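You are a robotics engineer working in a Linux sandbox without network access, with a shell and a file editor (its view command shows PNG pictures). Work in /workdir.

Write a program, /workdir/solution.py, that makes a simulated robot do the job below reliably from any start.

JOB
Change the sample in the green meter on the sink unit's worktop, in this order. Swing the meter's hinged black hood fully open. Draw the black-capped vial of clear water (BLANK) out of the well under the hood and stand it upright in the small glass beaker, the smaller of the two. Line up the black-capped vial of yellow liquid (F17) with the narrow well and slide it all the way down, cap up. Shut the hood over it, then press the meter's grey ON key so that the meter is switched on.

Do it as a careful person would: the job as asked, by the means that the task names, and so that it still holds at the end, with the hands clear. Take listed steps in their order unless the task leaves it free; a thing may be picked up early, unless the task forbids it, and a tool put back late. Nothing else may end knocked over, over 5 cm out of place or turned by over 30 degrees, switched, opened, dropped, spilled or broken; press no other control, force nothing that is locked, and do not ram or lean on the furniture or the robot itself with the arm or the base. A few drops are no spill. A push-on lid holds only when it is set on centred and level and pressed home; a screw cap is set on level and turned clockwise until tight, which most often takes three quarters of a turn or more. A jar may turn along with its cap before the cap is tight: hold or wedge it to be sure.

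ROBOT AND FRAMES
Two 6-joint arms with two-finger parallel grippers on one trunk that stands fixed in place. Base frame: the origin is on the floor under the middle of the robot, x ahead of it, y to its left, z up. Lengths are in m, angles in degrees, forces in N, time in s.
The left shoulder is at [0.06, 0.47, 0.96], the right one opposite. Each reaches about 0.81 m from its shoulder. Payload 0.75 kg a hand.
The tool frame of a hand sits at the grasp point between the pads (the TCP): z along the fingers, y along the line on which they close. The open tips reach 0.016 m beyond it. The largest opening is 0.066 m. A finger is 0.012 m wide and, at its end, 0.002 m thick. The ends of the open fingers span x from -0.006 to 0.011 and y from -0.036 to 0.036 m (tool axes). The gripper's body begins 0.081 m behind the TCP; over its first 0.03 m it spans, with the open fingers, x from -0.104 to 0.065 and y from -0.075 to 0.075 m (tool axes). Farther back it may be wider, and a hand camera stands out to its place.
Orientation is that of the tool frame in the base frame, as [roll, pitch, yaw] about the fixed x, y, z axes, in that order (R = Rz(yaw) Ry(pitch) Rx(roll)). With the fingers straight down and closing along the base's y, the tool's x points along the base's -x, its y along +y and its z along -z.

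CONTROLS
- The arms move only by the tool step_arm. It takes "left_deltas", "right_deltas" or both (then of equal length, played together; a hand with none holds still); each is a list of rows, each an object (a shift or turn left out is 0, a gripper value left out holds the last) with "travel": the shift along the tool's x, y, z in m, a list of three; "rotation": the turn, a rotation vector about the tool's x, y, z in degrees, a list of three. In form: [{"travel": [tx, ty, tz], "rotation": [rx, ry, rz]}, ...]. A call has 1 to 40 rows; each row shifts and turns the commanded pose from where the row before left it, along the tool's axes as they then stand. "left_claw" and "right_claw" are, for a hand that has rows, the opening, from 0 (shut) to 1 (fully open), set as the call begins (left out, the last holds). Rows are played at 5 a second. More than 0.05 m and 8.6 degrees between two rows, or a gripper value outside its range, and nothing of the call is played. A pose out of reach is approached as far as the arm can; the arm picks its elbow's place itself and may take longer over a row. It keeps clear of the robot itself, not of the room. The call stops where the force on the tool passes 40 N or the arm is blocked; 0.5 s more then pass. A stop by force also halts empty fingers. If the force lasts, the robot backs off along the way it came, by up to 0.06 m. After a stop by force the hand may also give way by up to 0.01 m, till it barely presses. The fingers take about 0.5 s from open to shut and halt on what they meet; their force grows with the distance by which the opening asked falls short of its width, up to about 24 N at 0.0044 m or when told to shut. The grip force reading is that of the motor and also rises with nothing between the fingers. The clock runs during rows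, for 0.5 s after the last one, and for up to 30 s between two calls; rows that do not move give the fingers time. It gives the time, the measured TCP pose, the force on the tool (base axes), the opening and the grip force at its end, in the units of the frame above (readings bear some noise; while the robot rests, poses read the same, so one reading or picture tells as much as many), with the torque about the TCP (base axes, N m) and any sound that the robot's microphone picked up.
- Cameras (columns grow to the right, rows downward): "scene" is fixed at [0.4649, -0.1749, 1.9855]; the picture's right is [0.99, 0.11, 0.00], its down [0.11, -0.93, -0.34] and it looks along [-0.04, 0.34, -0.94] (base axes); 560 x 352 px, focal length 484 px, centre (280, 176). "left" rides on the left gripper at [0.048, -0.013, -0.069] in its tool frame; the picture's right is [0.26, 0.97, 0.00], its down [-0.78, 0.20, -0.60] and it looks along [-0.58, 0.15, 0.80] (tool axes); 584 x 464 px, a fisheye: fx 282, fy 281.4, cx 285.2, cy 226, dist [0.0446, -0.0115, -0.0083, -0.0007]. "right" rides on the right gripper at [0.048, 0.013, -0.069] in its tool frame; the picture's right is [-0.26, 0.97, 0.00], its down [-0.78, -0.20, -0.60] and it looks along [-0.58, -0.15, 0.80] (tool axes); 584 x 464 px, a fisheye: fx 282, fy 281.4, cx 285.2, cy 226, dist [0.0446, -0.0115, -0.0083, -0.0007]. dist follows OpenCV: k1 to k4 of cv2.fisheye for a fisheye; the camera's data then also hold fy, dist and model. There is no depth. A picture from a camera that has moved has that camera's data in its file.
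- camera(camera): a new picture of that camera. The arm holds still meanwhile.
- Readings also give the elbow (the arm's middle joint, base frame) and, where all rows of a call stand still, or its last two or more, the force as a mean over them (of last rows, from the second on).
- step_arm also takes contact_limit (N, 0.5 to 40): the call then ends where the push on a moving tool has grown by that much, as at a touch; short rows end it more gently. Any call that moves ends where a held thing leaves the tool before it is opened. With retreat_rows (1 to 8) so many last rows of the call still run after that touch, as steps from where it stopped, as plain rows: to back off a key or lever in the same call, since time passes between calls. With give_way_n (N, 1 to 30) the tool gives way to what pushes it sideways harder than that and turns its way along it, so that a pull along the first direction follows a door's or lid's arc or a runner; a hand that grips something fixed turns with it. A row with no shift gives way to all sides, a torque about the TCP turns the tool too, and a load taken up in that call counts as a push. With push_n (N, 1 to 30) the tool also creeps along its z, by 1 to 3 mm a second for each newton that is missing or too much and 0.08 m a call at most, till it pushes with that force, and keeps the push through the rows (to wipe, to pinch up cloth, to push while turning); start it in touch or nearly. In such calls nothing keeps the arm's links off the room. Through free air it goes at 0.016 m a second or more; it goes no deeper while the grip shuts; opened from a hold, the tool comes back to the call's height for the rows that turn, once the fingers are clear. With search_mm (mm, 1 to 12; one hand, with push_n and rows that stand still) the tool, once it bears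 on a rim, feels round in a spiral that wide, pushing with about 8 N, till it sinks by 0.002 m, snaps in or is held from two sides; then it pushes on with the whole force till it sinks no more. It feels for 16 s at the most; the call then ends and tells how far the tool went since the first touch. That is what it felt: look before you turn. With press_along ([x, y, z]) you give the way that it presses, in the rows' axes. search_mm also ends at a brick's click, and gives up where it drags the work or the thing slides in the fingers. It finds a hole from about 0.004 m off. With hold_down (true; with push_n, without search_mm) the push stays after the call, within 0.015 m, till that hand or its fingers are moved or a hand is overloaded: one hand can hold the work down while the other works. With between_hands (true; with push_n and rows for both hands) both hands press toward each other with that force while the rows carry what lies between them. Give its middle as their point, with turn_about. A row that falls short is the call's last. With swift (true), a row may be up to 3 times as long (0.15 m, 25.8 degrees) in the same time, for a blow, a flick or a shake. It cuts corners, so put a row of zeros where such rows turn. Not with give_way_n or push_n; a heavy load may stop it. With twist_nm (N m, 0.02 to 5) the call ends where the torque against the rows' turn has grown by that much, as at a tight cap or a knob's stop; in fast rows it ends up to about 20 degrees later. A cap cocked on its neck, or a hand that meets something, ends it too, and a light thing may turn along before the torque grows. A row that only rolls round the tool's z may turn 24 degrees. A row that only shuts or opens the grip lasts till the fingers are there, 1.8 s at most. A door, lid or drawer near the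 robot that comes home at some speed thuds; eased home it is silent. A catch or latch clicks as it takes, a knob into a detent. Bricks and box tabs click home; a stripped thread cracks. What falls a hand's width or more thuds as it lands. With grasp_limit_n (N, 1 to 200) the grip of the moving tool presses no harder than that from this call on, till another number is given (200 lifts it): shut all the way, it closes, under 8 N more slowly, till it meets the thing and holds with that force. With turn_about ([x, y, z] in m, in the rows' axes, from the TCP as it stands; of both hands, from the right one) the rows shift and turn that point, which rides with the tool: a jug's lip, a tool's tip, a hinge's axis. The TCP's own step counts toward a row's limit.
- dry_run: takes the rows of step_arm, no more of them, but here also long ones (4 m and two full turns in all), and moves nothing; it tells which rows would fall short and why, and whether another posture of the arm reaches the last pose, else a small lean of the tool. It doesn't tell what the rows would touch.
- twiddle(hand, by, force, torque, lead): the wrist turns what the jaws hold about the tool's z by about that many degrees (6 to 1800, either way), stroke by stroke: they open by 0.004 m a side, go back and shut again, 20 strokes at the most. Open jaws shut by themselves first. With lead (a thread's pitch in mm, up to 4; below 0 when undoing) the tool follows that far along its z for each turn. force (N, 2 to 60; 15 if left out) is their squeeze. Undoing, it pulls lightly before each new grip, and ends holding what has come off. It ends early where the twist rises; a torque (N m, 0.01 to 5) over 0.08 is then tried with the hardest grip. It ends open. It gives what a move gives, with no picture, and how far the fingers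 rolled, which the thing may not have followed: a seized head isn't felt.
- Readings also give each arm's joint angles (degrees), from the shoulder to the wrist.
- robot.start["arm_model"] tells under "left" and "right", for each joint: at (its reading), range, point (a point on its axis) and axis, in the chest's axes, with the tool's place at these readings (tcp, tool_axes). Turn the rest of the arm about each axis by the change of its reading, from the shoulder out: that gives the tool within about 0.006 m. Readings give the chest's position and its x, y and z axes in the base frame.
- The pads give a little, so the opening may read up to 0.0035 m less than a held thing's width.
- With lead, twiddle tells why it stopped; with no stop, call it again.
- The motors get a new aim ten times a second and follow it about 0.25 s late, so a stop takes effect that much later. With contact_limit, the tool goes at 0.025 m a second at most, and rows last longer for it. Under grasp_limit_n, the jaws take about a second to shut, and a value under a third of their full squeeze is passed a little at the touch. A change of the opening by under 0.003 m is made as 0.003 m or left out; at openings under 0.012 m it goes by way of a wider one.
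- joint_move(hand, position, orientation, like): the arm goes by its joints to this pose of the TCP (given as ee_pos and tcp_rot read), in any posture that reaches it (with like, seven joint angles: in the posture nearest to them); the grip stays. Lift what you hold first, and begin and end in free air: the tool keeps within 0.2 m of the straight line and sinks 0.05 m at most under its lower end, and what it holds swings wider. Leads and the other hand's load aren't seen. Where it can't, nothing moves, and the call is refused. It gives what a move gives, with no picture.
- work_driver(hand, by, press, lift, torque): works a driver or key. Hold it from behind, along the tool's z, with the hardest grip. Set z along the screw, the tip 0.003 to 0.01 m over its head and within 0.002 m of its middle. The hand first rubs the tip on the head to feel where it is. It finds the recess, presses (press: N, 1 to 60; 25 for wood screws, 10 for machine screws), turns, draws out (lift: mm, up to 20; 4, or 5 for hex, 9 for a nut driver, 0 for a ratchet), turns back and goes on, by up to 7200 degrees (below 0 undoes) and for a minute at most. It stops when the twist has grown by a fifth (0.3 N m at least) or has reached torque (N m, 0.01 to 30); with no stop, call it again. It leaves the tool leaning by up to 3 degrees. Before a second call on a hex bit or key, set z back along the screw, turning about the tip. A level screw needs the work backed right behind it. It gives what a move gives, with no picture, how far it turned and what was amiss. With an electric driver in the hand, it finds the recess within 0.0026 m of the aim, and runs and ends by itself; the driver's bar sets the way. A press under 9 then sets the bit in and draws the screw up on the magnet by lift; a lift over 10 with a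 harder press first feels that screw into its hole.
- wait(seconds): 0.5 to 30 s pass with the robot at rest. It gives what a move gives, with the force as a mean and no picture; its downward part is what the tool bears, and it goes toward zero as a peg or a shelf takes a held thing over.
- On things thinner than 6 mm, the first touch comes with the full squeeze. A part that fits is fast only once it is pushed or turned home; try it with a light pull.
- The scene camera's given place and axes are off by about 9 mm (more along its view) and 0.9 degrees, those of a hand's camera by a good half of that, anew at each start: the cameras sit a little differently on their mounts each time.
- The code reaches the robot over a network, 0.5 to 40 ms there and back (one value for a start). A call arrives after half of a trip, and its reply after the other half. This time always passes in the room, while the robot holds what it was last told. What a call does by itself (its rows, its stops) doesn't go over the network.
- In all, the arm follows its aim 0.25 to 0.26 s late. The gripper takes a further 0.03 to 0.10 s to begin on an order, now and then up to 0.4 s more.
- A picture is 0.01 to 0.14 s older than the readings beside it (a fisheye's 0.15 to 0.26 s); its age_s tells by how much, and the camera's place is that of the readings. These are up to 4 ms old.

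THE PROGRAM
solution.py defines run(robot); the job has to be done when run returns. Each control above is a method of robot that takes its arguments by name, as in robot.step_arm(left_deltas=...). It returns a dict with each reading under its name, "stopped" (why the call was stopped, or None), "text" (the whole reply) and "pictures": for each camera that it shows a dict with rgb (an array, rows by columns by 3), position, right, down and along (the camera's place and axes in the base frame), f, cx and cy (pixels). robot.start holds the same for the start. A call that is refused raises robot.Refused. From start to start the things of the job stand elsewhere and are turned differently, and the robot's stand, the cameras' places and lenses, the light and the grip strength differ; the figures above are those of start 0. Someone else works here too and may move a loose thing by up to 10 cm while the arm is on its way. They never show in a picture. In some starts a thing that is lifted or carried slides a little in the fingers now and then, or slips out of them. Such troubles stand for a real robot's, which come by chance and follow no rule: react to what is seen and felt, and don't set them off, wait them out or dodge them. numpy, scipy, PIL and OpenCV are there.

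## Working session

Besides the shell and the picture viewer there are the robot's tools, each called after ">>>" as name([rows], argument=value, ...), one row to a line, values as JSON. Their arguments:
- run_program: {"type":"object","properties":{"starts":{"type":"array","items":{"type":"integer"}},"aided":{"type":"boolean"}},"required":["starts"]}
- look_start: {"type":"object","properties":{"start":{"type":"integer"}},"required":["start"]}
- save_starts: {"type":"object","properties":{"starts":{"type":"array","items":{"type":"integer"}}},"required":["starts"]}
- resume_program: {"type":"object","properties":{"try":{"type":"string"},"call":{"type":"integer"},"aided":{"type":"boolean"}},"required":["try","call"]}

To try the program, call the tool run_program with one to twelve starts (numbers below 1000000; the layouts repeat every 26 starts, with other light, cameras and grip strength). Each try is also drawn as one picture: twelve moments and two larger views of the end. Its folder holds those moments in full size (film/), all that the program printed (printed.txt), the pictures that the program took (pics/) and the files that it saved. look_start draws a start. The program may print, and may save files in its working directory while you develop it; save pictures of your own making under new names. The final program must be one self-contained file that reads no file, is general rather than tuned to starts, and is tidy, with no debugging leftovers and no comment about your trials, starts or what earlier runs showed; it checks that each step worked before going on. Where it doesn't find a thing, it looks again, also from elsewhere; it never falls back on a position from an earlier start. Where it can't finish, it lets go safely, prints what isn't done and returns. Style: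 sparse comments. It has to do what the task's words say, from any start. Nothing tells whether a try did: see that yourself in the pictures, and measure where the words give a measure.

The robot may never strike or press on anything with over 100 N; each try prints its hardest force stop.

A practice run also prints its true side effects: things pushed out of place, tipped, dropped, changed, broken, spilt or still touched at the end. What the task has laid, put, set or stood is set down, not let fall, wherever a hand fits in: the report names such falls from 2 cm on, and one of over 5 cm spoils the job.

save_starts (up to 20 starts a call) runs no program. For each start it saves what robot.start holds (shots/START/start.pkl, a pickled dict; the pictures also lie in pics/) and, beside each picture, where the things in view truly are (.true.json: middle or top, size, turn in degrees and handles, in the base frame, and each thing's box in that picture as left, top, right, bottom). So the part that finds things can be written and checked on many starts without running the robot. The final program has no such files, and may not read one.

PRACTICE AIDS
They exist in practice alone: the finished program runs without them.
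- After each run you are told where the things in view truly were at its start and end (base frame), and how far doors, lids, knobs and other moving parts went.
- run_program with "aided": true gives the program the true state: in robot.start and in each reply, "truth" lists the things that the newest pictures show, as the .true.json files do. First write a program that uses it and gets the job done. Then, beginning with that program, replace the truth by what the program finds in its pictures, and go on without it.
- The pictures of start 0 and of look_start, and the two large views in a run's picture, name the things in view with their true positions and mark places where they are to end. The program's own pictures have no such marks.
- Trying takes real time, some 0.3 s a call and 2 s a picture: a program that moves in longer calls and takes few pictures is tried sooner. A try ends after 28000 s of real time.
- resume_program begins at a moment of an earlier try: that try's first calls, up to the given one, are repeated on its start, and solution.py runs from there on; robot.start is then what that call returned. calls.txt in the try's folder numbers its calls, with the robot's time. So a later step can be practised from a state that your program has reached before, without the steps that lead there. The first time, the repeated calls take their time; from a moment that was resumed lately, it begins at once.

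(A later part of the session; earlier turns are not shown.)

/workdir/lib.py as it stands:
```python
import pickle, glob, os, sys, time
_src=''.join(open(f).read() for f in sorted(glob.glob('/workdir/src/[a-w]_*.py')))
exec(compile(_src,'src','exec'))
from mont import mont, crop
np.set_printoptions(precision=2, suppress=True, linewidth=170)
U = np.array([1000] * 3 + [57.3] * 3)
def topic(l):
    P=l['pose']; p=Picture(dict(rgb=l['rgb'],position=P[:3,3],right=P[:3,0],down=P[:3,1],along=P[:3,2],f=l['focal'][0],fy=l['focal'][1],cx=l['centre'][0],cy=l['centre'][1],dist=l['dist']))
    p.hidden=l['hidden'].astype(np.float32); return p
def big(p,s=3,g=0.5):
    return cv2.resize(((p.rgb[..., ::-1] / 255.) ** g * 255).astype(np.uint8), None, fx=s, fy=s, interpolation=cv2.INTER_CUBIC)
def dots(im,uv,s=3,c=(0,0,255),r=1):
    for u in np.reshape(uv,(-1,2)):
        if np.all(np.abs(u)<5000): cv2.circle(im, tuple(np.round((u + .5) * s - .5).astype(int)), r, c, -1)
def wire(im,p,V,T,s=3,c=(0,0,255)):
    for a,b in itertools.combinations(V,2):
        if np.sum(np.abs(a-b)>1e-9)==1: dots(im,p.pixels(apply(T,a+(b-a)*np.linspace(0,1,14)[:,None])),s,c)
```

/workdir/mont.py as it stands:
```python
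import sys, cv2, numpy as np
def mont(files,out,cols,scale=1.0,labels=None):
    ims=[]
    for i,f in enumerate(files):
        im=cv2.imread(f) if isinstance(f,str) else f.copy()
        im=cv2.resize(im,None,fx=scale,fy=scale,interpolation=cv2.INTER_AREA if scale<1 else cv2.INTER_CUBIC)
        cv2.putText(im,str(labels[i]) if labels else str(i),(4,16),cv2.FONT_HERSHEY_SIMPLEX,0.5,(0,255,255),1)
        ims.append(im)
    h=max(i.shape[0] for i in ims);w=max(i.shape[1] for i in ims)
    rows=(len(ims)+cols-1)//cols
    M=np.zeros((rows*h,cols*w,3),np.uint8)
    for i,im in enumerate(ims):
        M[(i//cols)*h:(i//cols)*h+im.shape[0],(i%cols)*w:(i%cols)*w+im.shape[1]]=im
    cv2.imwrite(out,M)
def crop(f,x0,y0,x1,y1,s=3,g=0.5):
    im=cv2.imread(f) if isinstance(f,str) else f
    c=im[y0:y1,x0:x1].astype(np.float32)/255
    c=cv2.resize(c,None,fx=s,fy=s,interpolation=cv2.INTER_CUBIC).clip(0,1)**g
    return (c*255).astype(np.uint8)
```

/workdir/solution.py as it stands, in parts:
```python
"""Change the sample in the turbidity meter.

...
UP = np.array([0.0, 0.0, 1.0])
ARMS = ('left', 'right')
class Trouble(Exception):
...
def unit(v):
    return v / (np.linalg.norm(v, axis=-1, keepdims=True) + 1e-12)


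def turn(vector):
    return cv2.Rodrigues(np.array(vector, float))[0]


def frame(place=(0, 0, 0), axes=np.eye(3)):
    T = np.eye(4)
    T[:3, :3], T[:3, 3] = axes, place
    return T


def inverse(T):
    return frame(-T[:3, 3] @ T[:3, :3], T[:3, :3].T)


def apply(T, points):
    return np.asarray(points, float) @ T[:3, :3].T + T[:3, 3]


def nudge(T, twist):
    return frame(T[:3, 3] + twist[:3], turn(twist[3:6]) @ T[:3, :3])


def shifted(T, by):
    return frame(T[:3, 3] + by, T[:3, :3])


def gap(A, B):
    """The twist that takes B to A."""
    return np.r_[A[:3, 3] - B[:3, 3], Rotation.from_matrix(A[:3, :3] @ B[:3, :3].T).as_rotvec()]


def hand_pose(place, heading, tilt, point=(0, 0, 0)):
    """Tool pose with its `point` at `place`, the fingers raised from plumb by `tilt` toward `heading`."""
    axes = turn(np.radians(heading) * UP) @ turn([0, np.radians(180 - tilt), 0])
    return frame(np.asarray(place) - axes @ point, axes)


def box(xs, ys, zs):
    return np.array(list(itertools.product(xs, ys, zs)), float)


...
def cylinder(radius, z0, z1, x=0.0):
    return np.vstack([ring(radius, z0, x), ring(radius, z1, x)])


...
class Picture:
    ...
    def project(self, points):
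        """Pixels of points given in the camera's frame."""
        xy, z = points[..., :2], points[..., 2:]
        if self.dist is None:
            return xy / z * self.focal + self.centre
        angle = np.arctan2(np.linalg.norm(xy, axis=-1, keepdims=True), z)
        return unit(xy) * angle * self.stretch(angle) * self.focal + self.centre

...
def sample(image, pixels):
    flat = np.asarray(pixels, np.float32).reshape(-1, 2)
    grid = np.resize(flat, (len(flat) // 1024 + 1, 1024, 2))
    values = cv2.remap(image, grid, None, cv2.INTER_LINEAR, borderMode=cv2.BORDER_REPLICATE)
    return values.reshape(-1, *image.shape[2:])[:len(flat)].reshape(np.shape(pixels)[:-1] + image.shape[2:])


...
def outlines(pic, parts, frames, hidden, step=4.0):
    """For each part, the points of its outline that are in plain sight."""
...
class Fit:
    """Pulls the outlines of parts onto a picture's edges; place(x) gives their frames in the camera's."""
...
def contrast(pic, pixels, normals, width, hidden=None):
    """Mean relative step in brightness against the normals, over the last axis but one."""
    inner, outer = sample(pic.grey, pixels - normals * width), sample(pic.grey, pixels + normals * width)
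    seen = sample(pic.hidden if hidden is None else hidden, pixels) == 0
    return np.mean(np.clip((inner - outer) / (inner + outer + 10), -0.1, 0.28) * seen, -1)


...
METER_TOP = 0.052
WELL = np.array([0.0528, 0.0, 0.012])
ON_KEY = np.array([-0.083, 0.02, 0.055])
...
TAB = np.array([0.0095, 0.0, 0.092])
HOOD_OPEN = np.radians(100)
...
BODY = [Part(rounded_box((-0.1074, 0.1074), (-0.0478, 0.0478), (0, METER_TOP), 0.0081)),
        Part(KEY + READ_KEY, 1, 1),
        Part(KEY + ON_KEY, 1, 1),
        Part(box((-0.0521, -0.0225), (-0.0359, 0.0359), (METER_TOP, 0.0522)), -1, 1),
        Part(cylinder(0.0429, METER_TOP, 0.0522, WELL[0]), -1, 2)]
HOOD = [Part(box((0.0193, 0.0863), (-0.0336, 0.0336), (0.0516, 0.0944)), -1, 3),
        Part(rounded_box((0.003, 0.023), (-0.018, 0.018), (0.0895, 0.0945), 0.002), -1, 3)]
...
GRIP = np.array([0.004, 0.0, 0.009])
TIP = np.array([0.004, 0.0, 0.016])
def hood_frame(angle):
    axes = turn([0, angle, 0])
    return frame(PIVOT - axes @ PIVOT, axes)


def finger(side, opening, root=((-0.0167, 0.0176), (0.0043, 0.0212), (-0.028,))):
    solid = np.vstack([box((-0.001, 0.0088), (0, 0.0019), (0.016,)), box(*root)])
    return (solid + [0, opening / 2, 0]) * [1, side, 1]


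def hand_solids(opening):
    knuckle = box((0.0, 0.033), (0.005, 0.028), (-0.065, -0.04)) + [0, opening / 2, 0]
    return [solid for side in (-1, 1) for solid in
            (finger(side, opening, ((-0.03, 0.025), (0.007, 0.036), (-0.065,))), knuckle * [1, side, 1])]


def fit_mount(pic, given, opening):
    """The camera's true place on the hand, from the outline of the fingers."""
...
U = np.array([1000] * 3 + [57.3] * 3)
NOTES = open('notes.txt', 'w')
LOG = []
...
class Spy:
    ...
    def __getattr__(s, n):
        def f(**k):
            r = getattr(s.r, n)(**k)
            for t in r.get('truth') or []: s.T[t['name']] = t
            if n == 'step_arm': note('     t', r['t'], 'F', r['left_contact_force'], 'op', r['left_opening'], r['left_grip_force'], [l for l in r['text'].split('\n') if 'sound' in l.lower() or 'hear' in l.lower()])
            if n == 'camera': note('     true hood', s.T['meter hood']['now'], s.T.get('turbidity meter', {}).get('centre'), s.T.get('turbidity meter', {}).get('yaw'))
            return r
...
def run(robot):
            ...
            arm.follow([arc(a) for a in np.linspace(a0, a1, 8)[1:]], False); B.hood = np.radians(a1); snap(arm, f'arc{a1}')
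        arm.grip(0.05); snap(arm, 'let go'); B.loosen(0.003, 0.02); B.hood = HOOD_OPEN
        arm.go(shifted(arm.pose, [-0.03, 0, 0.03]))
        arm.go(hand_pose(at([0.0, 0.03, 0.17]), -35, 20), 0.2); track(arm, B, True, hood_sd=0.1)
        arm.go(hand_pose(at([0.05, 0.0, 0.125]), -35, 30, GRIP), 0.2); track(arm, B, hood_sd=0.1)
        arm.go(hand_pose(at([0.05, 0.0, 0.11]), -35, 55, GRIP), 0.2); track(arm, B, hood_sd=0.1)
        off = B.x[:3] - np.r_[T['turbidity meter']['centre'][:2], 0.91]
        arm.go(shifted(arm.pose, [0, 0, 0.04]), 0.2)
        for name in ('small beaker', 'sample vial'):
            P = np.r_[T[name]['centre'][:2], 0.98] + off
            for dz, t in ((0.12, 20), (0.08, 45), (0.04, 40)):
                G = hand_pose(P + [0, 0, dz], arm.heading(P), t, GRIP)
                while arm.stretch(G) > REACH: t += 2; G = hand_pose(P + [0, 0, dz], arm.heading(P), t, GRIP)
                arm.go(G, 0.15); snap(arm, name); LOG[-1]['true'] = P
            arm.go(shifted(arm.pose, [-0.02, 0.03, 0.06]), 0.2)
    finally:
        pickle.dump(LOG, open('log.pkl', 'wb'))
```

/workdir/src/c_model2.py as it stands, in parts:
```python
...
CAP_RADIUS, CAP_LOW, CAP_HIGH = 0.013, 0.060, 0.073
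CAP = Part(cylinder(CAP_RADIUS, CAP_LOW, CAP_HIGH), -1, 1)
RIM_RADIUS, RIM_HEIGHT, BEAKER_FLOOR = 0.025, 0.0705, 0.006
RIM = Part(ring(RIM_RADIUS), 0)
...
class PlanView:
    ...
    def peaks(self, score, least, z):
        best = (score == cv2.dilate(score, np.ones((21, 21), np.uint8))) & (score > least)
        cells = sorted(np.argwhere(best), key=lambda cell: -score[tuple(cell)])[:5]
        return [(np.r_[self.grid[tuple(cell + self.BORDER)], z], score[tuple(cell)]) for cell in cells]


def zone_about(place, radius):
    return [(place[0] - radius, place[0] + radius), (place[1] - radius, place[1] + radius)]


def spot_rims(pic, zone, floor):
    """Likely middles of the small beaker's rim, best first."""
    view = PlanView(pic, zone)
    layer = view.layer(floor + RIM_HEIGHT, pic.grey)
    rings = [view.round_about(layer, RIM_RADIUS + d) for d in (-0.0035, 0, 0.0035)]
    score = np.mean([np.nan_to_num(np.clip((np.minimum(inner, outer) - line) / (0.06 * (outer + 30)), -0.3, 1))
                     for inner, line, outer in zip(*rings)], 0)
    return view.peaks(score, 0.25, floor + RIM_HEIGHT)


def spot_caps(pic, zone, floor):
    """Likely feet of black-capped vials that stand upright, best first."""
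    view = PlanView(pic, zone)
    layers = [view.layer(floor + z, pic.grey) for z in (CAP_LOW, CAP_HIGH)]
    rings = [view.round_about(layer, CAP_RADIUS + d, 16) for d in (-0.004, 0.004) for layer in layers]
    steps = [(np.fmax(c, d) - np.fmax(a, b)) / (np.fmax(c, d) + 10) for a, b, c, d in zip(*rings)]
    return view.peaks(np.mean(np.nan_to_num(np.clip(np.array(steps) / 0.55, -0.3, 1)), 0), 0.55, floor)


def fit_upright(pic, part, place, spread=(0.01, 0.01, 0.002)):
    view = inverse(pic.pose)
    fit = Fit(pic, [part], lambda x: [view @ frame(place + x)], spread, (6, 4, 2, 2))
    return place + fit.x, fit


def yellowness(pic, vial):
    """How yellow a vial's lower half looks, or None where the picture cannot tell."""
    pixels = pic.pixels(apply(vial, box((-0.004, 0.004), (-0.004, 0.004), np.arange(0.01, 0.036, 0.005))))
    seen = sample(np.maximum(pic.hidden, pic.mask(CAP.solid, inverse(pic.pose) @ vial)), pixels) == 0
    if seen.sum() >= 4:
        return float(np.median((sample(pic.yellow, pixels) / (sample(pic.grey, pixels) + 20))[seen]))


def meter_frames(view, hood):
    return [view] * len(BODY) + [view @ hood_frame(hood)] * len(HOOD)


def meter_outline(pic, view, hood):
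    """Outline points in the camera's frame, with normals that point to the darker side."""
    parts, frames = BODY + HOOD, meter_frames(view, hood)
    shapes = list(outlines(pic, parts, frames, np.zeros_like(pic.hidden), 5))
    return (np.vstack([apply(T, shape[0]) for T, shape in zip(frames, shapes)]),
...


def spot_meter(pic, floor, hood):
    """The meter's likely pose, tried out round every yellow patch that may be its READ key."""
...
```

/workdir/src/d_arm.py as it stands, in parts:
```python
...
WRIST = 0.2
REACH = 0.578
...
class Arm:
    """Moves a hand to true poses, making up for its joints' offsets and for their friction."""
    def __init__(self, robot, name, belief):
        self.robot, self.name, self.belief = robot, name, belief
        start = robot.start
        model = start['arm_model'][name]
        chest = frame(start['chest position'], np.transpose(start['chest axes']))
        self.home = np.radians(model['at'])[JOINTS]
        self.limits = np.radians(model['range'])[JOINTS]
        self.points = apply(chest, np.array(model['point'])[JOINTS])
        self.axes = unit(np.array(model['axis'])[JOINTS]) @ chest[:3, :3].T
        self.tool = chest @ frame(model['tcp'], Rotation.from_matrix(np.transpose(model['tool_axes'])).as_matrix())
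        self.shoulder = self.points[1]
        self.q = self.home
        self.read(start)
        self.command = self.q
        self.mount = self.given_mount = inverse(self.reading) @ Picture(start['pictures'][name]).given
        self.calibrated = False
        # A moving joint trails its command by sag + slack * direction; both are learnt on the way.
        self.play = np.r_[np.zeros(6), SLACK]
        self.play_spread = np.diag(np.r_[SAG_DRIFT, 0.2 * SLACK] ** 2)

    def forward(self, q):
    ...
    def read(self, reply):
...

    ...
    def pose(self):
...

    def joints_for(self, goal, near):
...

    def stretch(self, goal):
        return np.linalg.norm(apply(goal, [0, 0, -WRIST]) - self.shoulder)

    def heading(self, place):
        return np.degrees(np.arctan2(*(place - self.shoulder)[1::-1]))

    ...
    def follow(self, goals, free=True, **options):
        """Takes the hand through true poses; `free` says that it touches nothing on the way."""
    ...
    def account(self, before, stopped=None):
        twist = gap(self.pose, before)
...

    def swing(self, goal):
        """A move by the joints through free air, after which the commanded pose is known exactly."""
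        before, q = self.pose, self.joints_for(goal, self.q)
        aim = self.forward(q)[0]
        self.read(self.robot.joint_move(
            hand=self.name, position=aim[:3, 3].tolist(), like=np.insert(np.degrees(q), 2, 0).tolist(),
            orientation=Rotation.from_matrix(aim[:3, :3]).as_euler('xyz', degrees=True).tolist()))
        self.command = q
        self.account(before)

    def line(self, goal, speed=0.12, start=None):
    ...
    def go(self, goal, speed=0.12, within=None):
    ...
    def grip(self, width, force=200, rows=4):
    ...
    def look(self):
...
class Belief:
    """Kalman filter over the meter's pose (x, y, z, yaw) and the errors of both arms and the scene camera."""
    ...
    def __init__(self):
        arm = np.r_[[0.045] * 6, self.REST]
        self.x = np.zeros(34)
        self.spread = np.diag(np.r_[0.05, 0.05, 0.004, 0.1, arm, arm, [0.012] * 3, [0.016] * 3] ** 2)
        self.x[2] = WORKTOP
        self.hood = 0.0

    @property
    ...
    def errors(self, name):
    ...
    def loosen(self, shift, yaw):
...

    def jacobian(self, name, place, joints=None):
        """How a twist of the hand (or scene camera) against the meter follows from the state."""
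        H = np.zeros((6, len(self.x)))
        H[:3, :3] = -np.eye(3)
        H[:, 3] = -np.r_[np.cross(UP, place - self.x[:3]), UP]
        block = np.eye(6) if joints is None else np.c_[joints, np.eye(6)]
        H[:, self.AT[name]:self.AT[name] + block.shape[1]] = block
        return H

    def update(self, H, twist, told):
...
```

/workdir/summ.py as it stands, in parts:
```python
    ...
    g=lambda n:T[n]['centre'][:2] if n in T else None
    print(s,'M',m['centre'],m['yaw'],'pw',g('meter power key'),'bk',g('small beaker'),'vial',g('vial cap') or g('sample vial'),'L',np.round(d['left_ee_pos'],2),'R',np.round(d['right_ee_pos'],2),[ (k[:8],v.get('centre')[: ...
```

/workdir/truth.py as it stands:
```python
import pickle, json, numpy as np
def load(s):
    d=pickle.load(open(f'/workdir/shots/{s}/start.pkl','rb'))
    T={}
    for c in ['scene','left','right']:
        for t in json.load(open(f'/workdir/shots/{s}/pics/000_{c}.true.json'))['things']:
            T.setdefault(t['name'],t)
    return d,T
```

```bash
cd /workdir/src && python - <<'EOF'
s=open('c_model2.py').read()
s=s.replace("return view.peaks(np.mean(np.nan_to_num(np.clip(np.array(steps) / 0.55, -0.3, 1)), 0), 0.55, floor)","return view.peaks(np.mean(np.nan_to_num(np.tanh(np.array(steps) / 0.4)), 0), 0.55, floor)")
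s=s.replace("""        best = (score == cv2""","""        score = cv2.GaussianBlur(score, (0, 0), 0.6)
        best = (score == cv2""")
open('c_model2.py','w').write(s)
s=open('d_arm.py').read()
a=s.index("    def stretch"); b=s.index("    def heading")
s=s[:a]+'''    def strain(self, goal):
        """How awkward a pose is for the arm: 0 at ease, infinite beyond its reach."""
        if np.linalg.norm(apply(goal, [0, 0, -WRIST]) - self.shoulder) > REACH + 0.015:
            return np.inf
        waist = np.radians(self.heading(goal[:3, 3])) * self.axes[0, 2]
        q = self.joints_for(goal, np.r_[waist, np.radians([0, 80, 0, 70, 0])])
        offsets, rest = self.belief.errors(self.name)
        stretch = np.linalg.norm(apply(self.forward(q)[0], [0, 0, -WRIST]) - self.shoulder)
        if (np.abs(gap(nudge(self.forward(q + offsets)[0], rest), goal)).max() > 0.001 or stretch > REACH
                or q[4] < np.radians(12) or np.any(np.abs(q - self.limits.mean(1)) > np.ptp(self.limits, axis=1) / 2 - 0.05)):
            return np.inf
        return (max(stretch - REACH + 0.035, 0) / 0.025) ** 2 + (max(0.5 - q[4], 0) / 0.2) ** 2

'''+s[b:]
s=s.replace("        self.calibrated = False\n","        self.calibrated = self.synced = False\n")
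s=s.replace("        self.command = q\n        self.account(before)","        self.command, self.synced = q, True\n        self.account(before)")
s=s.replace("                self.command = self.q\n                return","                self.command, self.synced = self.q, False\n                return")
open('d_arm.py','w').write(s)
EOF
cat > e_job.py <<'EOF'
# ---------------------------------------------------------------- the job

WORK_ZONE = [(0.22, 0.72), (-0.5, 0.5)]
HOLD = 0.0655
PINCH = np.array([0.004, 0.0, 0.0135])
TILTS = (30, 35, 25, 40, 45, 50, 55, 60)
SWIVELS = (0, -12, 12, -25, 25, -40, 40, -60, 60)


class Moved(Exception):
    """Something is not where the plan needs it."""


class Vial:
    def __init__(self, name, place):
        self.name, self.place = name, place
        self.pose = self.in_hand = None


def hand_cloud(arm, opening):
    solids = hand_solids(opening)[1::2] + [finger(side, opening) for side in (-1, 1)] + [
        apply(arm.given_mount, box((-0.021, 0.021), (-0.021, 0.021), (-0.025, 0))),
        box((-0.104, 0.065), (-0.075, 0.075), (-0.111, -0.081)), box((-0.04, 0.04), (-0.04, 0.04), (-0.24, -0.111))]
    return np.vstack([np.linspace(a, b, int(np.linalg.norm(a - b) / 0.01) + 4)
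                      for solid in solids for a, b in itertools.combinations(solid, 2)])


def box_distance(points, T, solid):
    local = apply(inverse(T), points)
    return np.linalg.norm(local - np.clip(local, solid.min(0), solid.max(0)), axis=1).min()


def post_distance(points, T, radius, height):
    local = apply(inverse(T), points)
    return np.hypot(np.maximum(np.hypot(local[:, 0], local[:, 1]) - radius, 0),
                    local[:, 2] - np.clip(local[:, 2], 0, height)).min()


class Job:
    def __init__(self, robot):
        self.robot = robot
        self.belief = Belief()
        self.arms = [Arm(robot, name, self.belief) for name in ARMS]
        self.active = None
        self.blank, self.sample = Vial('BLANK', 'well'), Vial('F17', 'worktop')
        self.beaker = None

    def at(self, point):
        return apply(self.belief.meter, point)

    @property
    def floor(self):
        return self.belief.x[2]

    @property
    def yaw(self):
        return np.degrees(self.belief.x[3])

    def foot(self, place):
        return self.at(WELL) if place == 'well' else self.beaker + (BEAKER_FLOOR - RIM_HEIGHT) * UP

    def pose_of(self, vial):
        return frame(self.at(WELL)) if vial.place == 'well' else vial.pose

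    # ------------------------------------------------------------ keeping clear

    def clearance(self, points, skip=()):
        meter = self.belief.meter
        gaps = [box_distance(points, meter, BODY[0].solid), points[:, 2].min() - self.floor + 0.01]
        if 'hood' not in skip:
            gaps += [box_distance(points, meter @ hood_frame(self.belief.hood), part.solid) for part in HOOD]
        if 'beaker' not in skip and self.beaker is not None:
            gaps.append(post_distance(points, frame(self.beaker - RIM_HEIGHT * UP), RIM_RADIUS + 0.003, RIM_HEIGHT))
        for vial in (self.blank, self.sample):
            if vial not in skip and vial.place != 'hand' and self.pose_of(vial) is not None:
                gaps.append(post_distance(points, self.pose_of(vial), CAP_RADIUS, CAP_HIGH))
        return min(gaps)

    def held(self):
        return next((vial for vial in (self.blank, self.sample) if vial.place == 'hand'), None)

    def travel(self, arm, goal, speed=0.15):
        """Goes to a pose by the shortest of a few ways that keep clear of the things."""
        cloud, vial = hand_cloud(arm, arm.opening), self.held()
        if vial:
            cloud = np.vstack([cloud, apply(vial.in_hand, cylinder(CAP_RADIUS, 0, CAP_HIGH / 2))])
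        start = arm.pose
        wanted = min(0.02, *[0.8 * self.clearance(apply(T, cloud)) for T in (start, goal)])
        middle = nudge(start, gap(goal, start) / 2)
        inward = unit((arm.shoulder - middle[:3, 3]) * [1, 1, 0])
        ways = [[]] + [[shifted(T, up * UP + back * inward) for T in stops]
                       for up, back in ((0.03, 0.02), (0, 0.05), (0.05, 0.06), (0.09, 0.05), (0.1, 0.12))
                       for stops in ([middle], [start, goal])]
        best = (-np.inf, None)
        for stops in ways:
            stops = [start] + stops + [goal]
            path = [T for a, b in zip(stops, stops[1:]) for T in arm.line(b, speed, a)]
            room = min(self.clearance(apply(T, cloud)) for T in path)
            if room > best[0] and (best[1] is None or all(np.isfinite(arm.strain(T)) for T in stops[1:-1])):
                best = (room, path)
            if best[0] >= wanted:
                break
        for _ in range(3):
            stopped = arm.follow(best[1] if _ == 0 else arm.line(goal, speed / 2))
            self.check_grip(arm)
            if not stopped:
                return
        raise Trouble('the arm cannot get through')

    def check_grip(self, arm):
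        vial = self.held()
        if vial and not 0.018 < arm.opening < 0.031:
            vial.place, vial.pose = 'lost', arm.pose @ vial.in_hand
            raise Moved

    def park(self, arm):
        goal = hand_pose(arm.shoulder * [1, 0.9, 1] + [0.33, 0, 0.19], 0, 45)
        if np.abs(gap(goal, arm.pose)).max() > 0.04:
            if arm.synced or arm.pose[2, 3] < self.floor + 0.22:
                self.travel(arm, goal, 0.2)
            else:
                arm.swing(goal)

    def use(self, arm):
        """Clears the other arm away and makes sure that this one knows its camera and the meter."""
        if arm is self.active:
            return
        for other in self.arms:
            if other is not arm:
                self.park(other)
        self.active = arm
        if not arm.calibrated:
            self.calibrate(arm)

    def calibrate(self, arm):
        self.park(arm)
        rest, best = arm.pose, 0
        for by in ([0, 0, 0], [0, -0.25, 0], [0, 0, 0.4], [0, 0.3, -0.4], [0, -0.25, -0.6]):
            arm.go(nudge(rest, np.r_[0, 0, 0, by]))
            mount, fit = fit_mount(arm.look(), arm.given_mount, arm.opening)
            if fit.share > best and fit.count > 70:
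                arm.mount, best = mount, fit.share
            if best > 0.95:
                break
        if best < 0.7:
            raise Trouble('the %s camera does not show the fingers' % arm.name)
        arm.calibrated = True
        if self.belief.placed:
            self.view_meter(arm, -0.03, 0.17)
            self.view_meter(arm, 0.02, 0.12)

    # ------------------------------------------------------------ looking

    def view_pose(self, arm, target, height, swivel=0):
        """A reachable pose, about `height` over the target, from which the hand's camera sees it well."""
        heading = arm.heading(target) + swivel
        ahead = turn(np.radians(heading) * UP)[:, 0]
        cloud = hand_cloud(arm, arm.opening)
        for back, lower, tilt in itertools.product((0.04, 0.08, 0.12, 0.17, 0.23, 0.3), (0, -0.03), (15, 25, 35, 45)):
            goal = hand_pose(target + (height - lower) * UP - back * ahead, heading, tilt)
            sight = apply(inverse(goal @ arm.mount), target)
            if sight[1] / sight[2] > -0.55 and arm.strain(goal) < 1 and self.clearance(apply(goal, cloud)) > 0.025:
                return goal
        raise Trouble('no place to look from')

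    def track(self, pic, arm=None, hood_spread=0.01):
        """Refines the belief from the meter's outline in a picture; tells whether it was there."""
        belief = self.belief
        if arm:
            T, mount = arm.pose, arm.mount
            H = belief.jacobian(arm.name, T[:3, 3], arm.forward(arm.q + belief.errors(arm.name)[0])[1])
        else:
            T, mount = pic.pose, np.eye(4)
            H = belief.jacobian('scene', T[:3, 3])
        spread = np.diag(np.r_[np.zeros(6), hood_spread ** 2])
        spread[:6, :6] = H @ belief.spread @ H.T

        def place(x):
            return meter_frames(inverse(nudge(T, x) @ mount) @ belief.meter, belief.hood + x[6])
        fit = Fit(pic, BODY + HOOD, place, spread, (9, 5, 3, 2))
        if fit.share < 0.6 and np.sqrt(np.trace(spread[:3, :3])) > 0.004:
            points, normals = meter_outline(pic, place(np.zeros(7))[0], belief.hood)
            swings = Rotation.from_rotvec(box(*[np.arange(-0.22, 0.22, 0.01)] * 2, [0])).as_matrix()
            swing = swings[np.argmax(contrast(pic, pic.project(points @ swings), normals, 3))]
            start = np.r_[gap(pic.pose @ frame(axes=swing) @ inverse(mount), T), 0]
            fit = Fit(pic, BODY + HOOD, place, spread, (14, 9, 5, 3, 2, 2), start)
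        self.fit = fit
        if fit.count < 50 or fit.share < 0.5:
            return False
        told = fit.told[:6, :6] - np.outer(fit.told[:6, 6], fit.told[6, :6]) / (fit.told[6, 6] + hood_spread ** -2)
        belief.update(H, fit.x[:6], told)
        belief.hood += fit.x[6] * (hood_spread > 0.02)
        pic.pose = arm.pose @ mount if arm else nudge(pic.given, belief.errors('scene')[0])
        return True

    def find_meter(self, pic, arm=None):
        meter = spot_meter(pic, self.floor, self.belief.hood)
        if meter is None:
            return False
        before = self.belief.x.copy(), self.belief.spread.copy()
        self.belief.replace_meter(meter)
        if self.track(pic, arm):
            self.belief.placed = True
            return True
        self.belief.x, self.belief.spread = before
        return False

    def scene(self):
        pic = Picture(self.robot.camera(camera='scene')['pictures']['scene'])
        pic.pose = nudge(pic.given, self.belief.errors('scene')[0])
        return pic

    def view_meter(self, arm, x=0.0, height=0.14, hood=False):
        """Looks at the meter from above, and searches for it if it is not where it was."""
        for swivel, rise in ((0, 0), (20, 0.04), (-20, 0.04)):
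            self.travel(arm, self.view_pose(arm, self.at([x, 0, METER_TOP]), height + rise, swivel))
            pic = arm.look()
            if hood:
                self.belief.hood = spot_hood(pic, self.belief.meter)
            if self.track(pic, arm, 0.05 if hood else 0.01):
                return pic
            self.belief.loosen(0.01, 0.05)
            if self.track(pic, arm, 0.05 if hood else 0.01) or self.find_meter(pic, arm):
                return pic
            self.find_meter(self.scene())
        raise Trouble('the meter is not to be seen')

    def off_meter(self, place, margin):
        return box_distance(np.array([[*place[:2], self.floor + 0.02]]), self.belief.meter, BODY[0].solid) > margin

    def see_beaker(self, pic, zone, least=0.5):
        for place, _ in spot_rims(pic, zone, self.floor):
            if self.off_meter(place, 0.02):
                place, fit = fit_upright(pic, RIM, place)
                if fit.share > least and fit.count >= 12:
                    self.beaker = place
                    return True
        return False

    def see_vial(self, pic, zone, vial):
        other = self.sample if vial is self.blank else self.blank
        for place, _ in spot_caps(pic, zone, self.floor):
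            if self.off_meter(place, 0.008):
                place, fit = fit_upright(pic, CAP, place)
                yellow = yellowness(pic, frame(place))
                if yellow is None:
                    right_one = other.place in ('well', 'hand') or np.linalg.norm(place - other.pose[:3, 3]) > 0.025
                else:
                    right_one = (yellow > 0.1) == (vial is self.sample)
                if fit.share > 0.6 and fit.count >= 10 and right_one:
                    vial.pose, vial.place = frame(place), 'worktop'
                    return True
        return False

    def survey(self):
        pic = self.scene()
        if not (self.find_meter(pic) and self.see_vial(pic, WORK_ZONE, self.sample)
                and self.see_beaker(pic, WORK_ZONE, 0.3)):
            raise Trouble('survey')

    def locate(self, arm, thing):
        """Looks for the beaker or a vial near where it was, from one side after another."""
        for swivel, height in ((0, 0.11), (25, 0.14), (-25, 0.14)):
            last = self.beaker if thing == 'beaker' else thing.pose[:3, 3] + CAP_HIGH * UP
            self.travel(arm, self.view_pose(arm, last, height, swivel))
            pic = arm.look()
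            self.track(pic, arm)
            zone = zone_about(last, 0.14)
            if self.see_beaker(pic, zone) if thing == 'beaker' else self.see_vial(pic, zone, thing):
                return pic
        raise Trouble('not found')

    # ------------------------------------------------------------ planning

    def stance(self, arm, foot, tilt, skip):
        """The best heading for a hand that holds a vial standing at `foot`, with its cost."""
        cloud, best = hand_cloud(arm, 0.042), (np.inf, None)
        for swivel in SWIVELS:
            heading = arm.heading(foot) + swivel
            cost = (swivel / 40) ** 2 + (max(abs(heading) - 50, 0) / 20) ** 2
            if cost < best[0]:
                low = hand_pose(foot + HOLD * UP, heading, tilt, GRIP)
                room = self.clearance(apply(low, cloud), skip)
                cost += np.inf if room < 0.005 else (max(0.02 - room, 0) / 0.008) ** 2
            if cost < best[0]:
                cost += max(arm.strain(shifted(low, (self.floor + 0.082 - foot[2]) * UP)), arm.strain(low))
                best = min(best, (cost, heading), key=lambda pair: pair[0])
        return best

    def plan(self, vial, foot, place):
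        """The cheapest arm and tilt to take a vial from where it stands to `foot`."""
        best = (np.inf, None, None)
        for arm, tilt in itertools.product(self.arms, TILTS):
            cost = (max(tilt - 30, 0) / 12) ** 2 + 0.5 * (arm is not self.active) + 0.1 * (tilt < 30)
            for where, skip in ((self.pose_of(vial)[:3, 3], [vial]), (foot, [vial, place])):
                if cost < best[0]:
                    cost += self.stance(arm, where, tilt, skip)[0]
            if cost < best[0]:
                best = (cost, arm, tilt)
        return best

    # ------------------------------------------------------------ hood and key

    def hood_plan(self):
        best = (np.inf,)
        for arm, swivel, shut, wide in itertools.product(self.arms, (0, -8, 8, -16, 16), (50, 40), (45, 50, 55, 60, 65)):
            cost = (swivel / 8) ** 2 + (50 - shut) / 20 + (abs(wide - 48) / 14) ** 2 + 0.5 * (arm is not self.active)
            for angle in (HOOD_OPEN, 0, HOOD_OPEN / 2):
                if cost < best[0]:
                    cost += arm.strain(self.tab_pose(angle, swivel, shut, wide)) / 2
            if cost < best[0]:
                best = (cost, arm, (swivel, shut, wide))
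        if len(best) == 1:
            raise Trouble('the hood is out of reach')
        return best[1:]

    def tab_pose(self, angle, swivel, shut, wide):
        tilt = shut + (wide - shut) * angle / HOOD_OPEN
        return hand_pose(self.at(apply(hood_frame(angle), TAB)), self.yaw + swivel, tilt, PINCH)

    def swing_hood(self, goal):
        """Pinches the hood's tab from its sides and leads it round the hinge."""
        for attempt in range(4):
            arm, grasp = self.hood_plan()
            self.use(arm)
            if attempt == 0:
                self.view_meter(arm, 0.02, 0.13, hood=True)
            start = self.belief.hood
            if abs(start - goal) < np.radians(3.5):
                return
            arm.grip(0.05)
            away = turn(self.belief.x[3] * UP) @ unit(np.array([-1, 0, 0.7 + 0.4 * start]))
            self.travel(arm, shifted(self.tab_pose(start, *grasp), 0.04 * away))
            if not self.track(arm.look(), arm):
                self.view_meter(arm, 0.02, 0.13, hood=True)
                continue
            arm.go(shifted(self.tab_pose(start, *grasp), 0.012 * away), 0.05)
            self.track(arm.look(), arm)
            arm.go(self.tab_pose(start, *grasp), 0.04, 0.001)
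            if arm.grip(0, 6, 3) > 0.03:
                angles = np.linspace(start, goal + np.radians(1.5) * np.sign(goal - start), 30)[1:]
                arm.follow([self.tab_pose(angle, *grasp) for angle in angles], free=False)
                self.belief.hood = goal
            arm.grip(0.05)
            arm.go(shifted(arm.pose, -0.03 * arm.pose[:3, 2] + 0.005 * UP))
            self.belief.loosen(0.003, 0.02)
            self.view_meter(arm, 0.02, 0.13, hood=True)
        raise Trouble('the hood does not follow')

    def switch_on(self):
        options = [(arm.strain(hand_pose(self.at(ON_KEY) + 0.04 * UP, arm.heading(self.at(ON_KEY)), tilt, TIP))
                    + tilt / 20 + 0.5 * (arm is not self.active), arm, tilt) for arm in self.arms for tilt in (10, 20, 30, 40)]
        cost, arm, tilt = min(options, key=lambda option: option[0])
        self.use(arm)
        arm.grip(0, 8)
        self.view_meter(arm, -0.04, 0.12)

        def over_key(height):
            return hand_pose(self.at(ON_KEY) + height * UP, arm.heading(self.at(ON_KEY)), tilt, TIP)
        self.travel(arm, over_key(0.04))
        self.track(arm.look(), arm)
        arm.go(over_key(0.008), 0.05, 0.001)
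        arm.follow(arm.line(over_key(-0.005), 0.02), free=False)
        arm.follow(arm.line(over_key(0.03), 0.08), free=False)
        self.view_meter(arm, -0.04, 0.12)

    # ------------------------------------------------------------ vials

    def pick(self, arm, vial, tilt):
        foot = self.pose_of(vial)[:3, 3]
        heading = self.stance(arm, foot, tilt, [vial])[1]
        if heading is None:
            raise Moved
        ahead = turn(np.radians(heading) * UP)[:, 0]

        def grasp(up=0.0, back=0.0):
            return hand_pose(self.pose_of(vial)[:3, 3] + (HOLD + up) * UP - back * ahead, heading, tilt, GRIP)

        def check():
            pic = arm.look()
            if vial.place == 'well':
                seen = self.track(pic, arm)
            else:
                seen = self.see_vial(pic, zone_about(foot, 0.015), vial)
            if not seen:
                raise Moved
        arm.grip(0.042)
        self.travel(arm, grasp(0.045, 0.02))
        check()
        arm.go(grasp(0.02, 0.003), 0.06)
        check()
        arm.go(grasp(), 0.04, 0.001)
        arm.look()
        width = arm.grip(0, 20)
        if not 0.02 < width < 0.029:
            arm.grip(0.042)
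            arm.go(grasp(0.04, 0.01), 0.06)
            raise Moved
        vial.in_hand = inverse(arm.pose) @ frame(self.pose_of(vial)[:3, 3], turn(np.radians(heading) * UP))
        vial.in_hand[1, 3] = 0
        vial.place = 'hand'
        arm.look()
        arm.follow(arm.line(shifted(arm.pose, (self.floor + 0.082 - foot[2]) * UP), 0.05), free=False)
        self.check_grip(arm)
        arm.look()

    def put(self, arm, vial, place, tilt):
        heading = self.stance(arm, self.foot(place), tilt, [vial, place])[1]
        mouth = METER_TOP - WELL[2] if place == 'well' else RIM_HEIGHT - BEAKER_FLOOR

        def over(height):
            return frame(self.foot(place) + height * UP, turn(np.radians(heading) * UP)) @ inverse(vial.in_hand)

        def check():
            pic = arm.look()
            return self.track(pic, arm) if place == 'well' else self.see_beaker(pic, zone_about(self.beaker, 0.015), 0.4)
        self.travel(arm, over(self.floor + 0.085 - self.foot(place)[2]), 0.1)
        check()
        arm.go(over(mouth + 0.005), 0.04, 0.001)
        check()
        arm.go(over(mouth + 0.003), 0.04, 0.0008)
        arm.follow(arm.line(over(mouth - 0.007), 0.02), free=False)
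        arm.look()
        arm.follow(arm.line(over(0.008), 0.04), free=False)
        arm.follow(arm.line(over(-0.001), 0.02), free=False)
        arm.look()
        arm.grip(0.034)
        vial.place, vial.pose = place, frame(self.foot(place))
        arm.go(shifted(arm.pose, 0.04 * UP), 0.05)
        arm.look()

    def bring(self, vial, place):
        for _ in range(3):
            cost, arm, tilt = self.plan(vial, self.foot(place), place)
            if arm is None:
                raise Trouble('out of reach')
            self.use(arm)
            self.locate(arm, 'beaker' if place == 'beaker' else vial)
            try:
                self.pick(arm, vial, tilt)
                self.put(arm, vial, place, tilt)
                return
            except Moved:
                pass


def run(robot):
    job = Job(robot)
    job.survey()
    job.swing_hood(HOOD_OPEN)
    job.bring(job.blank, 'beaker')
    job.bring(job.sample, 'well')
    job.swing_hood(0.0)
    job.switch_on()
    job.park(job.active)
EOF
python - <<'EOF'
s=open('d_arm.py').read()
s=s.replace("        self.hood = 0.0\n","        self.hood, self.placed = 0.0, False\n")
s=s.replace("    def jacobian(self, name","""    def replace_meter(self, meter):
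        self.x[[0, 1, 3]] = *meter[:2, 3], np.arctan2(meter[1, 0], meter[0, 0])
        self.spread[[0, 1, 3]] = self.spread[:, [0, 1, 3]] = 0
        self.loosen(0.04, 0.1)

    def jacobian(self, name""")
open('d_arm.py','w').write(s)
s=open('c_model2.py').read()
s+='''def spot_hood(pic, meter):
    angles, scores = np.arange(0, HOOD_OPEN + 0.01, np.radians(2.5)), []
    for angle in angles:
        shapes = list(outlines(pic, HOOD, [inverse(pic.pose) @ meter @ hood_frame(angle)] * 2, pic.hidden, 5))
        _, pixels, normals = (np.vstack(column) for column in zip(*shapes))
        scores.append(contrast(pic, pixels, -normals, 4) * np.sqrt(len(pixels)) if len(pixels) else 0)
    return angles[np.argmax(scores)]


'''
open('c_model2.py','w').write(s)
EOF
cat > z_dev.py <<'EOF'


# ---- development hooks
import pickle as _pk, functools as _ft, traceback as _tb, time as _time
np.set_printoptions(precision=2, suppress=True, linewidth=200)
_U = np.array([1000] * 3 + [57.3] * 3)
_N = open('notes.txt', 'w'); _LOG = []; _S = dict(job=None, depth=0, T={}, call=0)
def note(*a): print('  ' * _S['depth'] + ' '.join(map(str, a)), file=_N, flush=True)
def _fmt(x):
    if isinstance(x, (Arm, Vial)): return x.name
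    if isinstance(x, Picture): return 'pic%s' % getattr(x, 'n', '?')
    if isinstance(x, np.ndarray): return str(np.round((x[:3, 3] if x.shape == (4, 4) else x) * 1000, 1))
    if isinstance(x, float): return '%.4g' % x
    if isinstance(x, (tuple, list)): return '(' + ', '.join(map(_fmt, x)) + ')'
    return str(x)
def _trace(cls, name, after=None, quiet=False):
    f = getattr(cls, name, None)
    if f is None: return
    @_ft.wraps(f)
    def g(self, *a, **k):
        if not quiet: note('>', name, _fmt(a), k or '', '#%d' % _S['call'])
        _S['depth'] += 1
        try: r = f(self, *a, **k)
        except Exception as e:
            note('!!', name, repr(e)); raise
        finally: _S['depth'] -= 1
        if after: after(self, a, r)
        return r
    setattr(cls, name, g)
def _keep(pic, arm):
    j = _S['job']; pic.n = len(_LOG); h = j.held()
    _LOG.append(dict(pic=pic, call=_S['call'], arm=arm and arm.name, tool=arm and arm.pose, mount=arm and arm.mount, opening=arm and arm.opening, q=arm and arm.q, meter=j.belief.meter, hood=j.belief.hood,
                     held=h and h.name, in_hand=h and h.in_hand.copy(), beaker=j.beaker, truth=_S.get('last'), dots=[]))
    note('pic', pic.n, arm and arm.name)
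_F0 = Fit.__init__
def _finit(self, pic, *a, **k):
    _F0(self, pic, *a, **k)
    if hasattr(pic, 'n'): _LOG[pic.n]['dots'].append(np.vstack([f[1] for f in self.found]))
    note('fit', _fmt(pic), self.hits, self.sought, '%.2f' % self.share, 'x', self.x * 1000, 'err', self.error * 1000)
Fit.__init__ = _finit
def _tracked(j, a, r):
    B = j.belief; arm = a[1] if len(a) > 1 else None
    if hasattr(a[0], 'n') and r: _LOG[a[0].n].update(meter=B.meter, hood=B.hood, tool=arm and arm.pose, tracked=True)
    note('track', r, 'meter', B.x[:4] * [1000, 1000, 1000, 57.3], 'hood %.1f' % np.degrees(B.hood), *(('dq', np.degrees(B.errors(arm.name)[0]), 'rest', B.errors(arm.name)[1] * _U) if arm else ()))
_trace(Arm, 'look', lambda s, a, r: _keep(r, s), True); _trace(Job, 'scene', lambda s, a, r: _keep(r, None), True)
_trace(Arm, 'follow', lambda s, a, r: note('mv', s.name[0], len(a[0]), _fmt(a[0][-1]), 'miss', gap(s.pose, a[0][-1]) * _U, 'F', _S['r'][s.name + '_contact_force'], 'op', s.opening, r or ''), True)
_trace(Arm, 'grip', lambda s, a, r: note('grip', a, r, _S['r'][s.name + '_grip_force']), True)
_trace(Job, 'track', _tracked, True)
for _n in ('see_beaker', 'see_vial', 'see_lying', 'see_held', 'plan', 'hood_plan', 'find_meter', 'relay_spot', 'display_lit', 'seated', 'in_well'):
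    _trace(Job, _n, lambda s, a, r, n=_n: note(n, '->', _fmt(r), *([_fmt(s.beaker)] if n == 'see_beaker' else [_fmt(x.in_hand if x.place == 'hand' else x.pose) for x in a if isinstance(x, Vial)])), True)
for _n in ('survey', 'use', 'calibrate', 'view_meter', 'locate', 'swing_hood', 'switch_on', 'pick', 'put', 'bring', 'park', 'recover', 'search', 'pick_lying', 'give_up', 'lower'):
    _trace(Job, _n)
_J0 = Job.__init__
def _jinit(self, robot): _S['job'] = self; _J0(self, robot)
Job.__init__ = _jinit
class _Spy:
    def __init__(s, r): s.r = r; s.start = r.start; s.Refused = r.Refused; s.rec = []
    def __getattr__(s, n):
        def f(**k):
            r = getattr(s.r, n)(**k); _S['call'] += 1
            s.rec.append((n, k, {a: b for a, b in r.items() if a != 'pictures'}))
            if 'left_ee_pos' in r: _S['r'] = r
            extra = [l for l in r['text'].split('\n') if l and not l.startswith(('t:', 'left_', 'right_', 'chest'))]
            if n != 'camera' and extra: note('TEXT', extra)
            if n == 'camera':
                _S['last'] = r.get('truth')
                if r.get('truth'): note('true', [(t['name'].split()[-1], t.get('centre'), t.get('now', t.get('tilt'))) for t in r['truth'] if t['name'] in ('meter hood', 'small beaker', 'sample vial', 'turbidity meter')])
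            return r
        return f
_run = run
def run(robot):
    spy = _Spy(robot); t0 = _time.process_time()
    try: _run(spy)
    finally:
        note('cpu', _time.process_time() - t0)
        for l in _LOG:
            p = l.pop('pic'); l.update(pose=p.pose, given=p.given, focal=p.focal, centre=p.centre, dist=p.dist, hidden=np.packbits(p.hidden > 0))
        _pk.dump(_LOG, open('log.pkl', 'wb')); _pk.dump(spy.rec, open('rec.pkl', 'wb'))
EOF
cat > ../build.sh <<'EOF'
#!/bin/sh
cd /workdir/src && cat [a-w]_*.py > ../solution.py; [ "$1" = final ] || cat z_dev.py >> ../solution.py; python -m py_compile ../solution.py
EOF
chmod +x ../build.sh; ../build.sh; cd ..; cat >> lib.py <<'EOF'
def getlog(run):
    L=pickle.load(open(f'/workdir/runs/{run}/log.pkl','rb'))
    for l in L:
        f=glob.glob(f"/workdir/runs/{run}/pics/{l['call']:03d}_{l['arm'] or 'scene'}.png")[0]
        l['rgb']=cv2.imread(f)[...,::-1]; h,w=l['rgb'].shape[:2]; l['hidden']=np.unpackbits(l['hidden'])[:h*w].reshape(h,w)
    return L
def show(run,idx,cols=4,scale=0.8,g=0.65,marks=True,win=None):
    L=getlog(run); ims=[]; idx=[i for i in idx if i<len(L)]
    for i in idx:
        im=big(topic(L[i]),2,g)
        if marks:
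            for d in L[i]['dots']: dots(im,d,2,(0,255,0))
        ims.append(im if win is None else im[2*win[1]:2*win[3],2*win[0]:2*win[2]])
    mont(ims,'/workdir/v/a.png',cols,scale/2,idx)
EOF
cat > t11.py <<'EOF'
from lib import *
from truth import load
class R:
    def camera(s,camera): return {'pictures':s.start['pictures']}
for s in range(26):
    d,T=load(s); r=R(); r.start=d; j=Job(r); t0=time.time()
    try: j.survey()
    except Trouble as e: print(s,e,j.fit.share,j.sample.pose is None,j.beaker); continue
    m=np.array(T['meter power key']['centre'][:2])+[0.0825,-0.02]
    e=j.belief.x[:2]-m
    j.belief.x[:4]=*m,0.91,0; j.beaker=np.r_[T['small beaker']['centre'][:2],0.9805]; j.sample.pose=frame([*(m+[0.033,-0.15]),0.91]); t1=time.time()
    try: a,g=j.hood_plan()
    except Trouble: a,g=None,None
    j.active=a; j.belief.hood=HOOD_OPEN
    p1=j.plan(j.blank,j.foot('beaker'),'beaker'); j.blank.place='beaker'; j.blank.pose=frame(j.foot('beaker'))
    p2=j.plan(j.sample,j.foot('well'),'well')
    f=lambda p:(round(float(p[0]),1),p[1] and p[1].name,p[2])
    print(s,e*1000,'hood',a and a.name,g,'blank',f(p1),'sample',f(p2),'t %.1f %.1f'%(t1-t0,time.time()-t1))
EOF
python t11.py
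```

```text
0 [ -8.07 -12.79] hood left (0, 50, 50) blank (0.1, 'left', 30) sample (2.3, 'left', 40) t 1.2 0.2
1 [-12.02   6.21] hood left (0, 50, 50) blank (0.2, 'left', 30) sample (0.1, 'left', 30) t 1.0 0.1
2 [16.43 -7.2 ] hood left (0, 50, 60) blank (1.1, 'left', 40) sample (6.4, 'left', 50) t 1.3 0.6
3 [-10.68  -7.29] hood left (0, 50, 60) blank (2.5, 'left', 45) sample (7.0, 'left', 55) t 1.2 0.6
4 [10.37 -4.9 ] hood left (0, 50, 50) blank (0.2, 'left', 30) sample (0.3, 'left', 35) t 1.1 0.2
5 [-4.58 11.92] hood left (0, 50, 60) blank (3.0, 'left', 45) sample (8.5, 'right', 50) t 1.2 0.8
6 [ 3.01 -9.05] hood left (-8, 50, 60) blank (inf, None, None) sample (11.9, 'left', 60) t 1.0 0.5
7 survey 0.8928571428571429 True None
8 [-8.42  3.54] hood left (0, 50, 50) blank (0.6, 'left', 35) sample (1.0, 'left', 40) t 0.8 0.3
9 [  1.22 -18.2 ] hood left (0, 50, 50) blank (4.6, 'left', 45) sample (0.9, 'left', 40) t 1.1 0.4
10 [5.97 4.97] hood left (0, 50, 50) blank (0.3, 'left', 30) sample (1.7, 'left', 40) t 1.0 0.2
11 survey 0.8368794326241135 False None
12 [-5.22  0.65] hood right (0, 50, 55) blank (0.3, 'right', 30) sample (0.5, 'right', 30) t 1.2 0.3
13 [ 6.94 -7.51] hood left (0, 50, 50) blank (0.1, 'left', 30) sample (2.3, 'left', 25) t 1.4 0.1
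14 [-4.96 -9.8 ] hood left (0, 50, 50) blank (0.3, 'left', 30) sample (0.1, 'left', 30) t 1.5 0.2
15 [13.05 -8.94] hood left (0, 50, 50) blank (inf, None, None) sample (0.2, 'left', 30) t 1.2 0.4
16 [11.98  8.24] hood left (0, 50, 50) blank (inf, None, None) sample (1.9, 'left', 45) t 1.3 0.6
17 [ 6.14 20.33] hood left (0, 50, 50) blank (0.4, 'left', 35) sample (1.6, 'left', 40) t 1.1 0.3
18 [ 0.24 17.24] hood left (0, 50, 50) blank (0.2, 'left', 30) sample (0.3, 'left', 35) t 1.1 0.2
19 [-3.93 -2.76] hood left (0, 50, 50) blank (0.4, 'left', 35) sample (0.1, 'left', 30) t 1.3 0.2
20 [-12.34 -15.95] hood left (0, 50, 50) blank (1.0, 'left', 40) sample (0.6, 'left', 35) t 1.2 0.3
21 [-13.39  19.92] hood left (0, 50, 60) blank (inf, None, None) sample (5.2, 'left', 50) t 1.2 0.7
22 [ 4.68 10.29] hood left (0, 50, 50) blank (0.6, 'left', 35) sample (1.9, 'left', 45) t 0.7 0.2
23 survey 0.8391608391608392 False None
24 [ 1.98 16.63] hood left (0, 50, 50) blank (0.1, 'left', 30) sample (0.7, 'left', 35) t 1.4 0.2
25 [14.88  7.32] hood left (0, 50, 50) blank (0.3, 'left', 35) sample (0.1, 'left', 30) t 1.2 0.1
```

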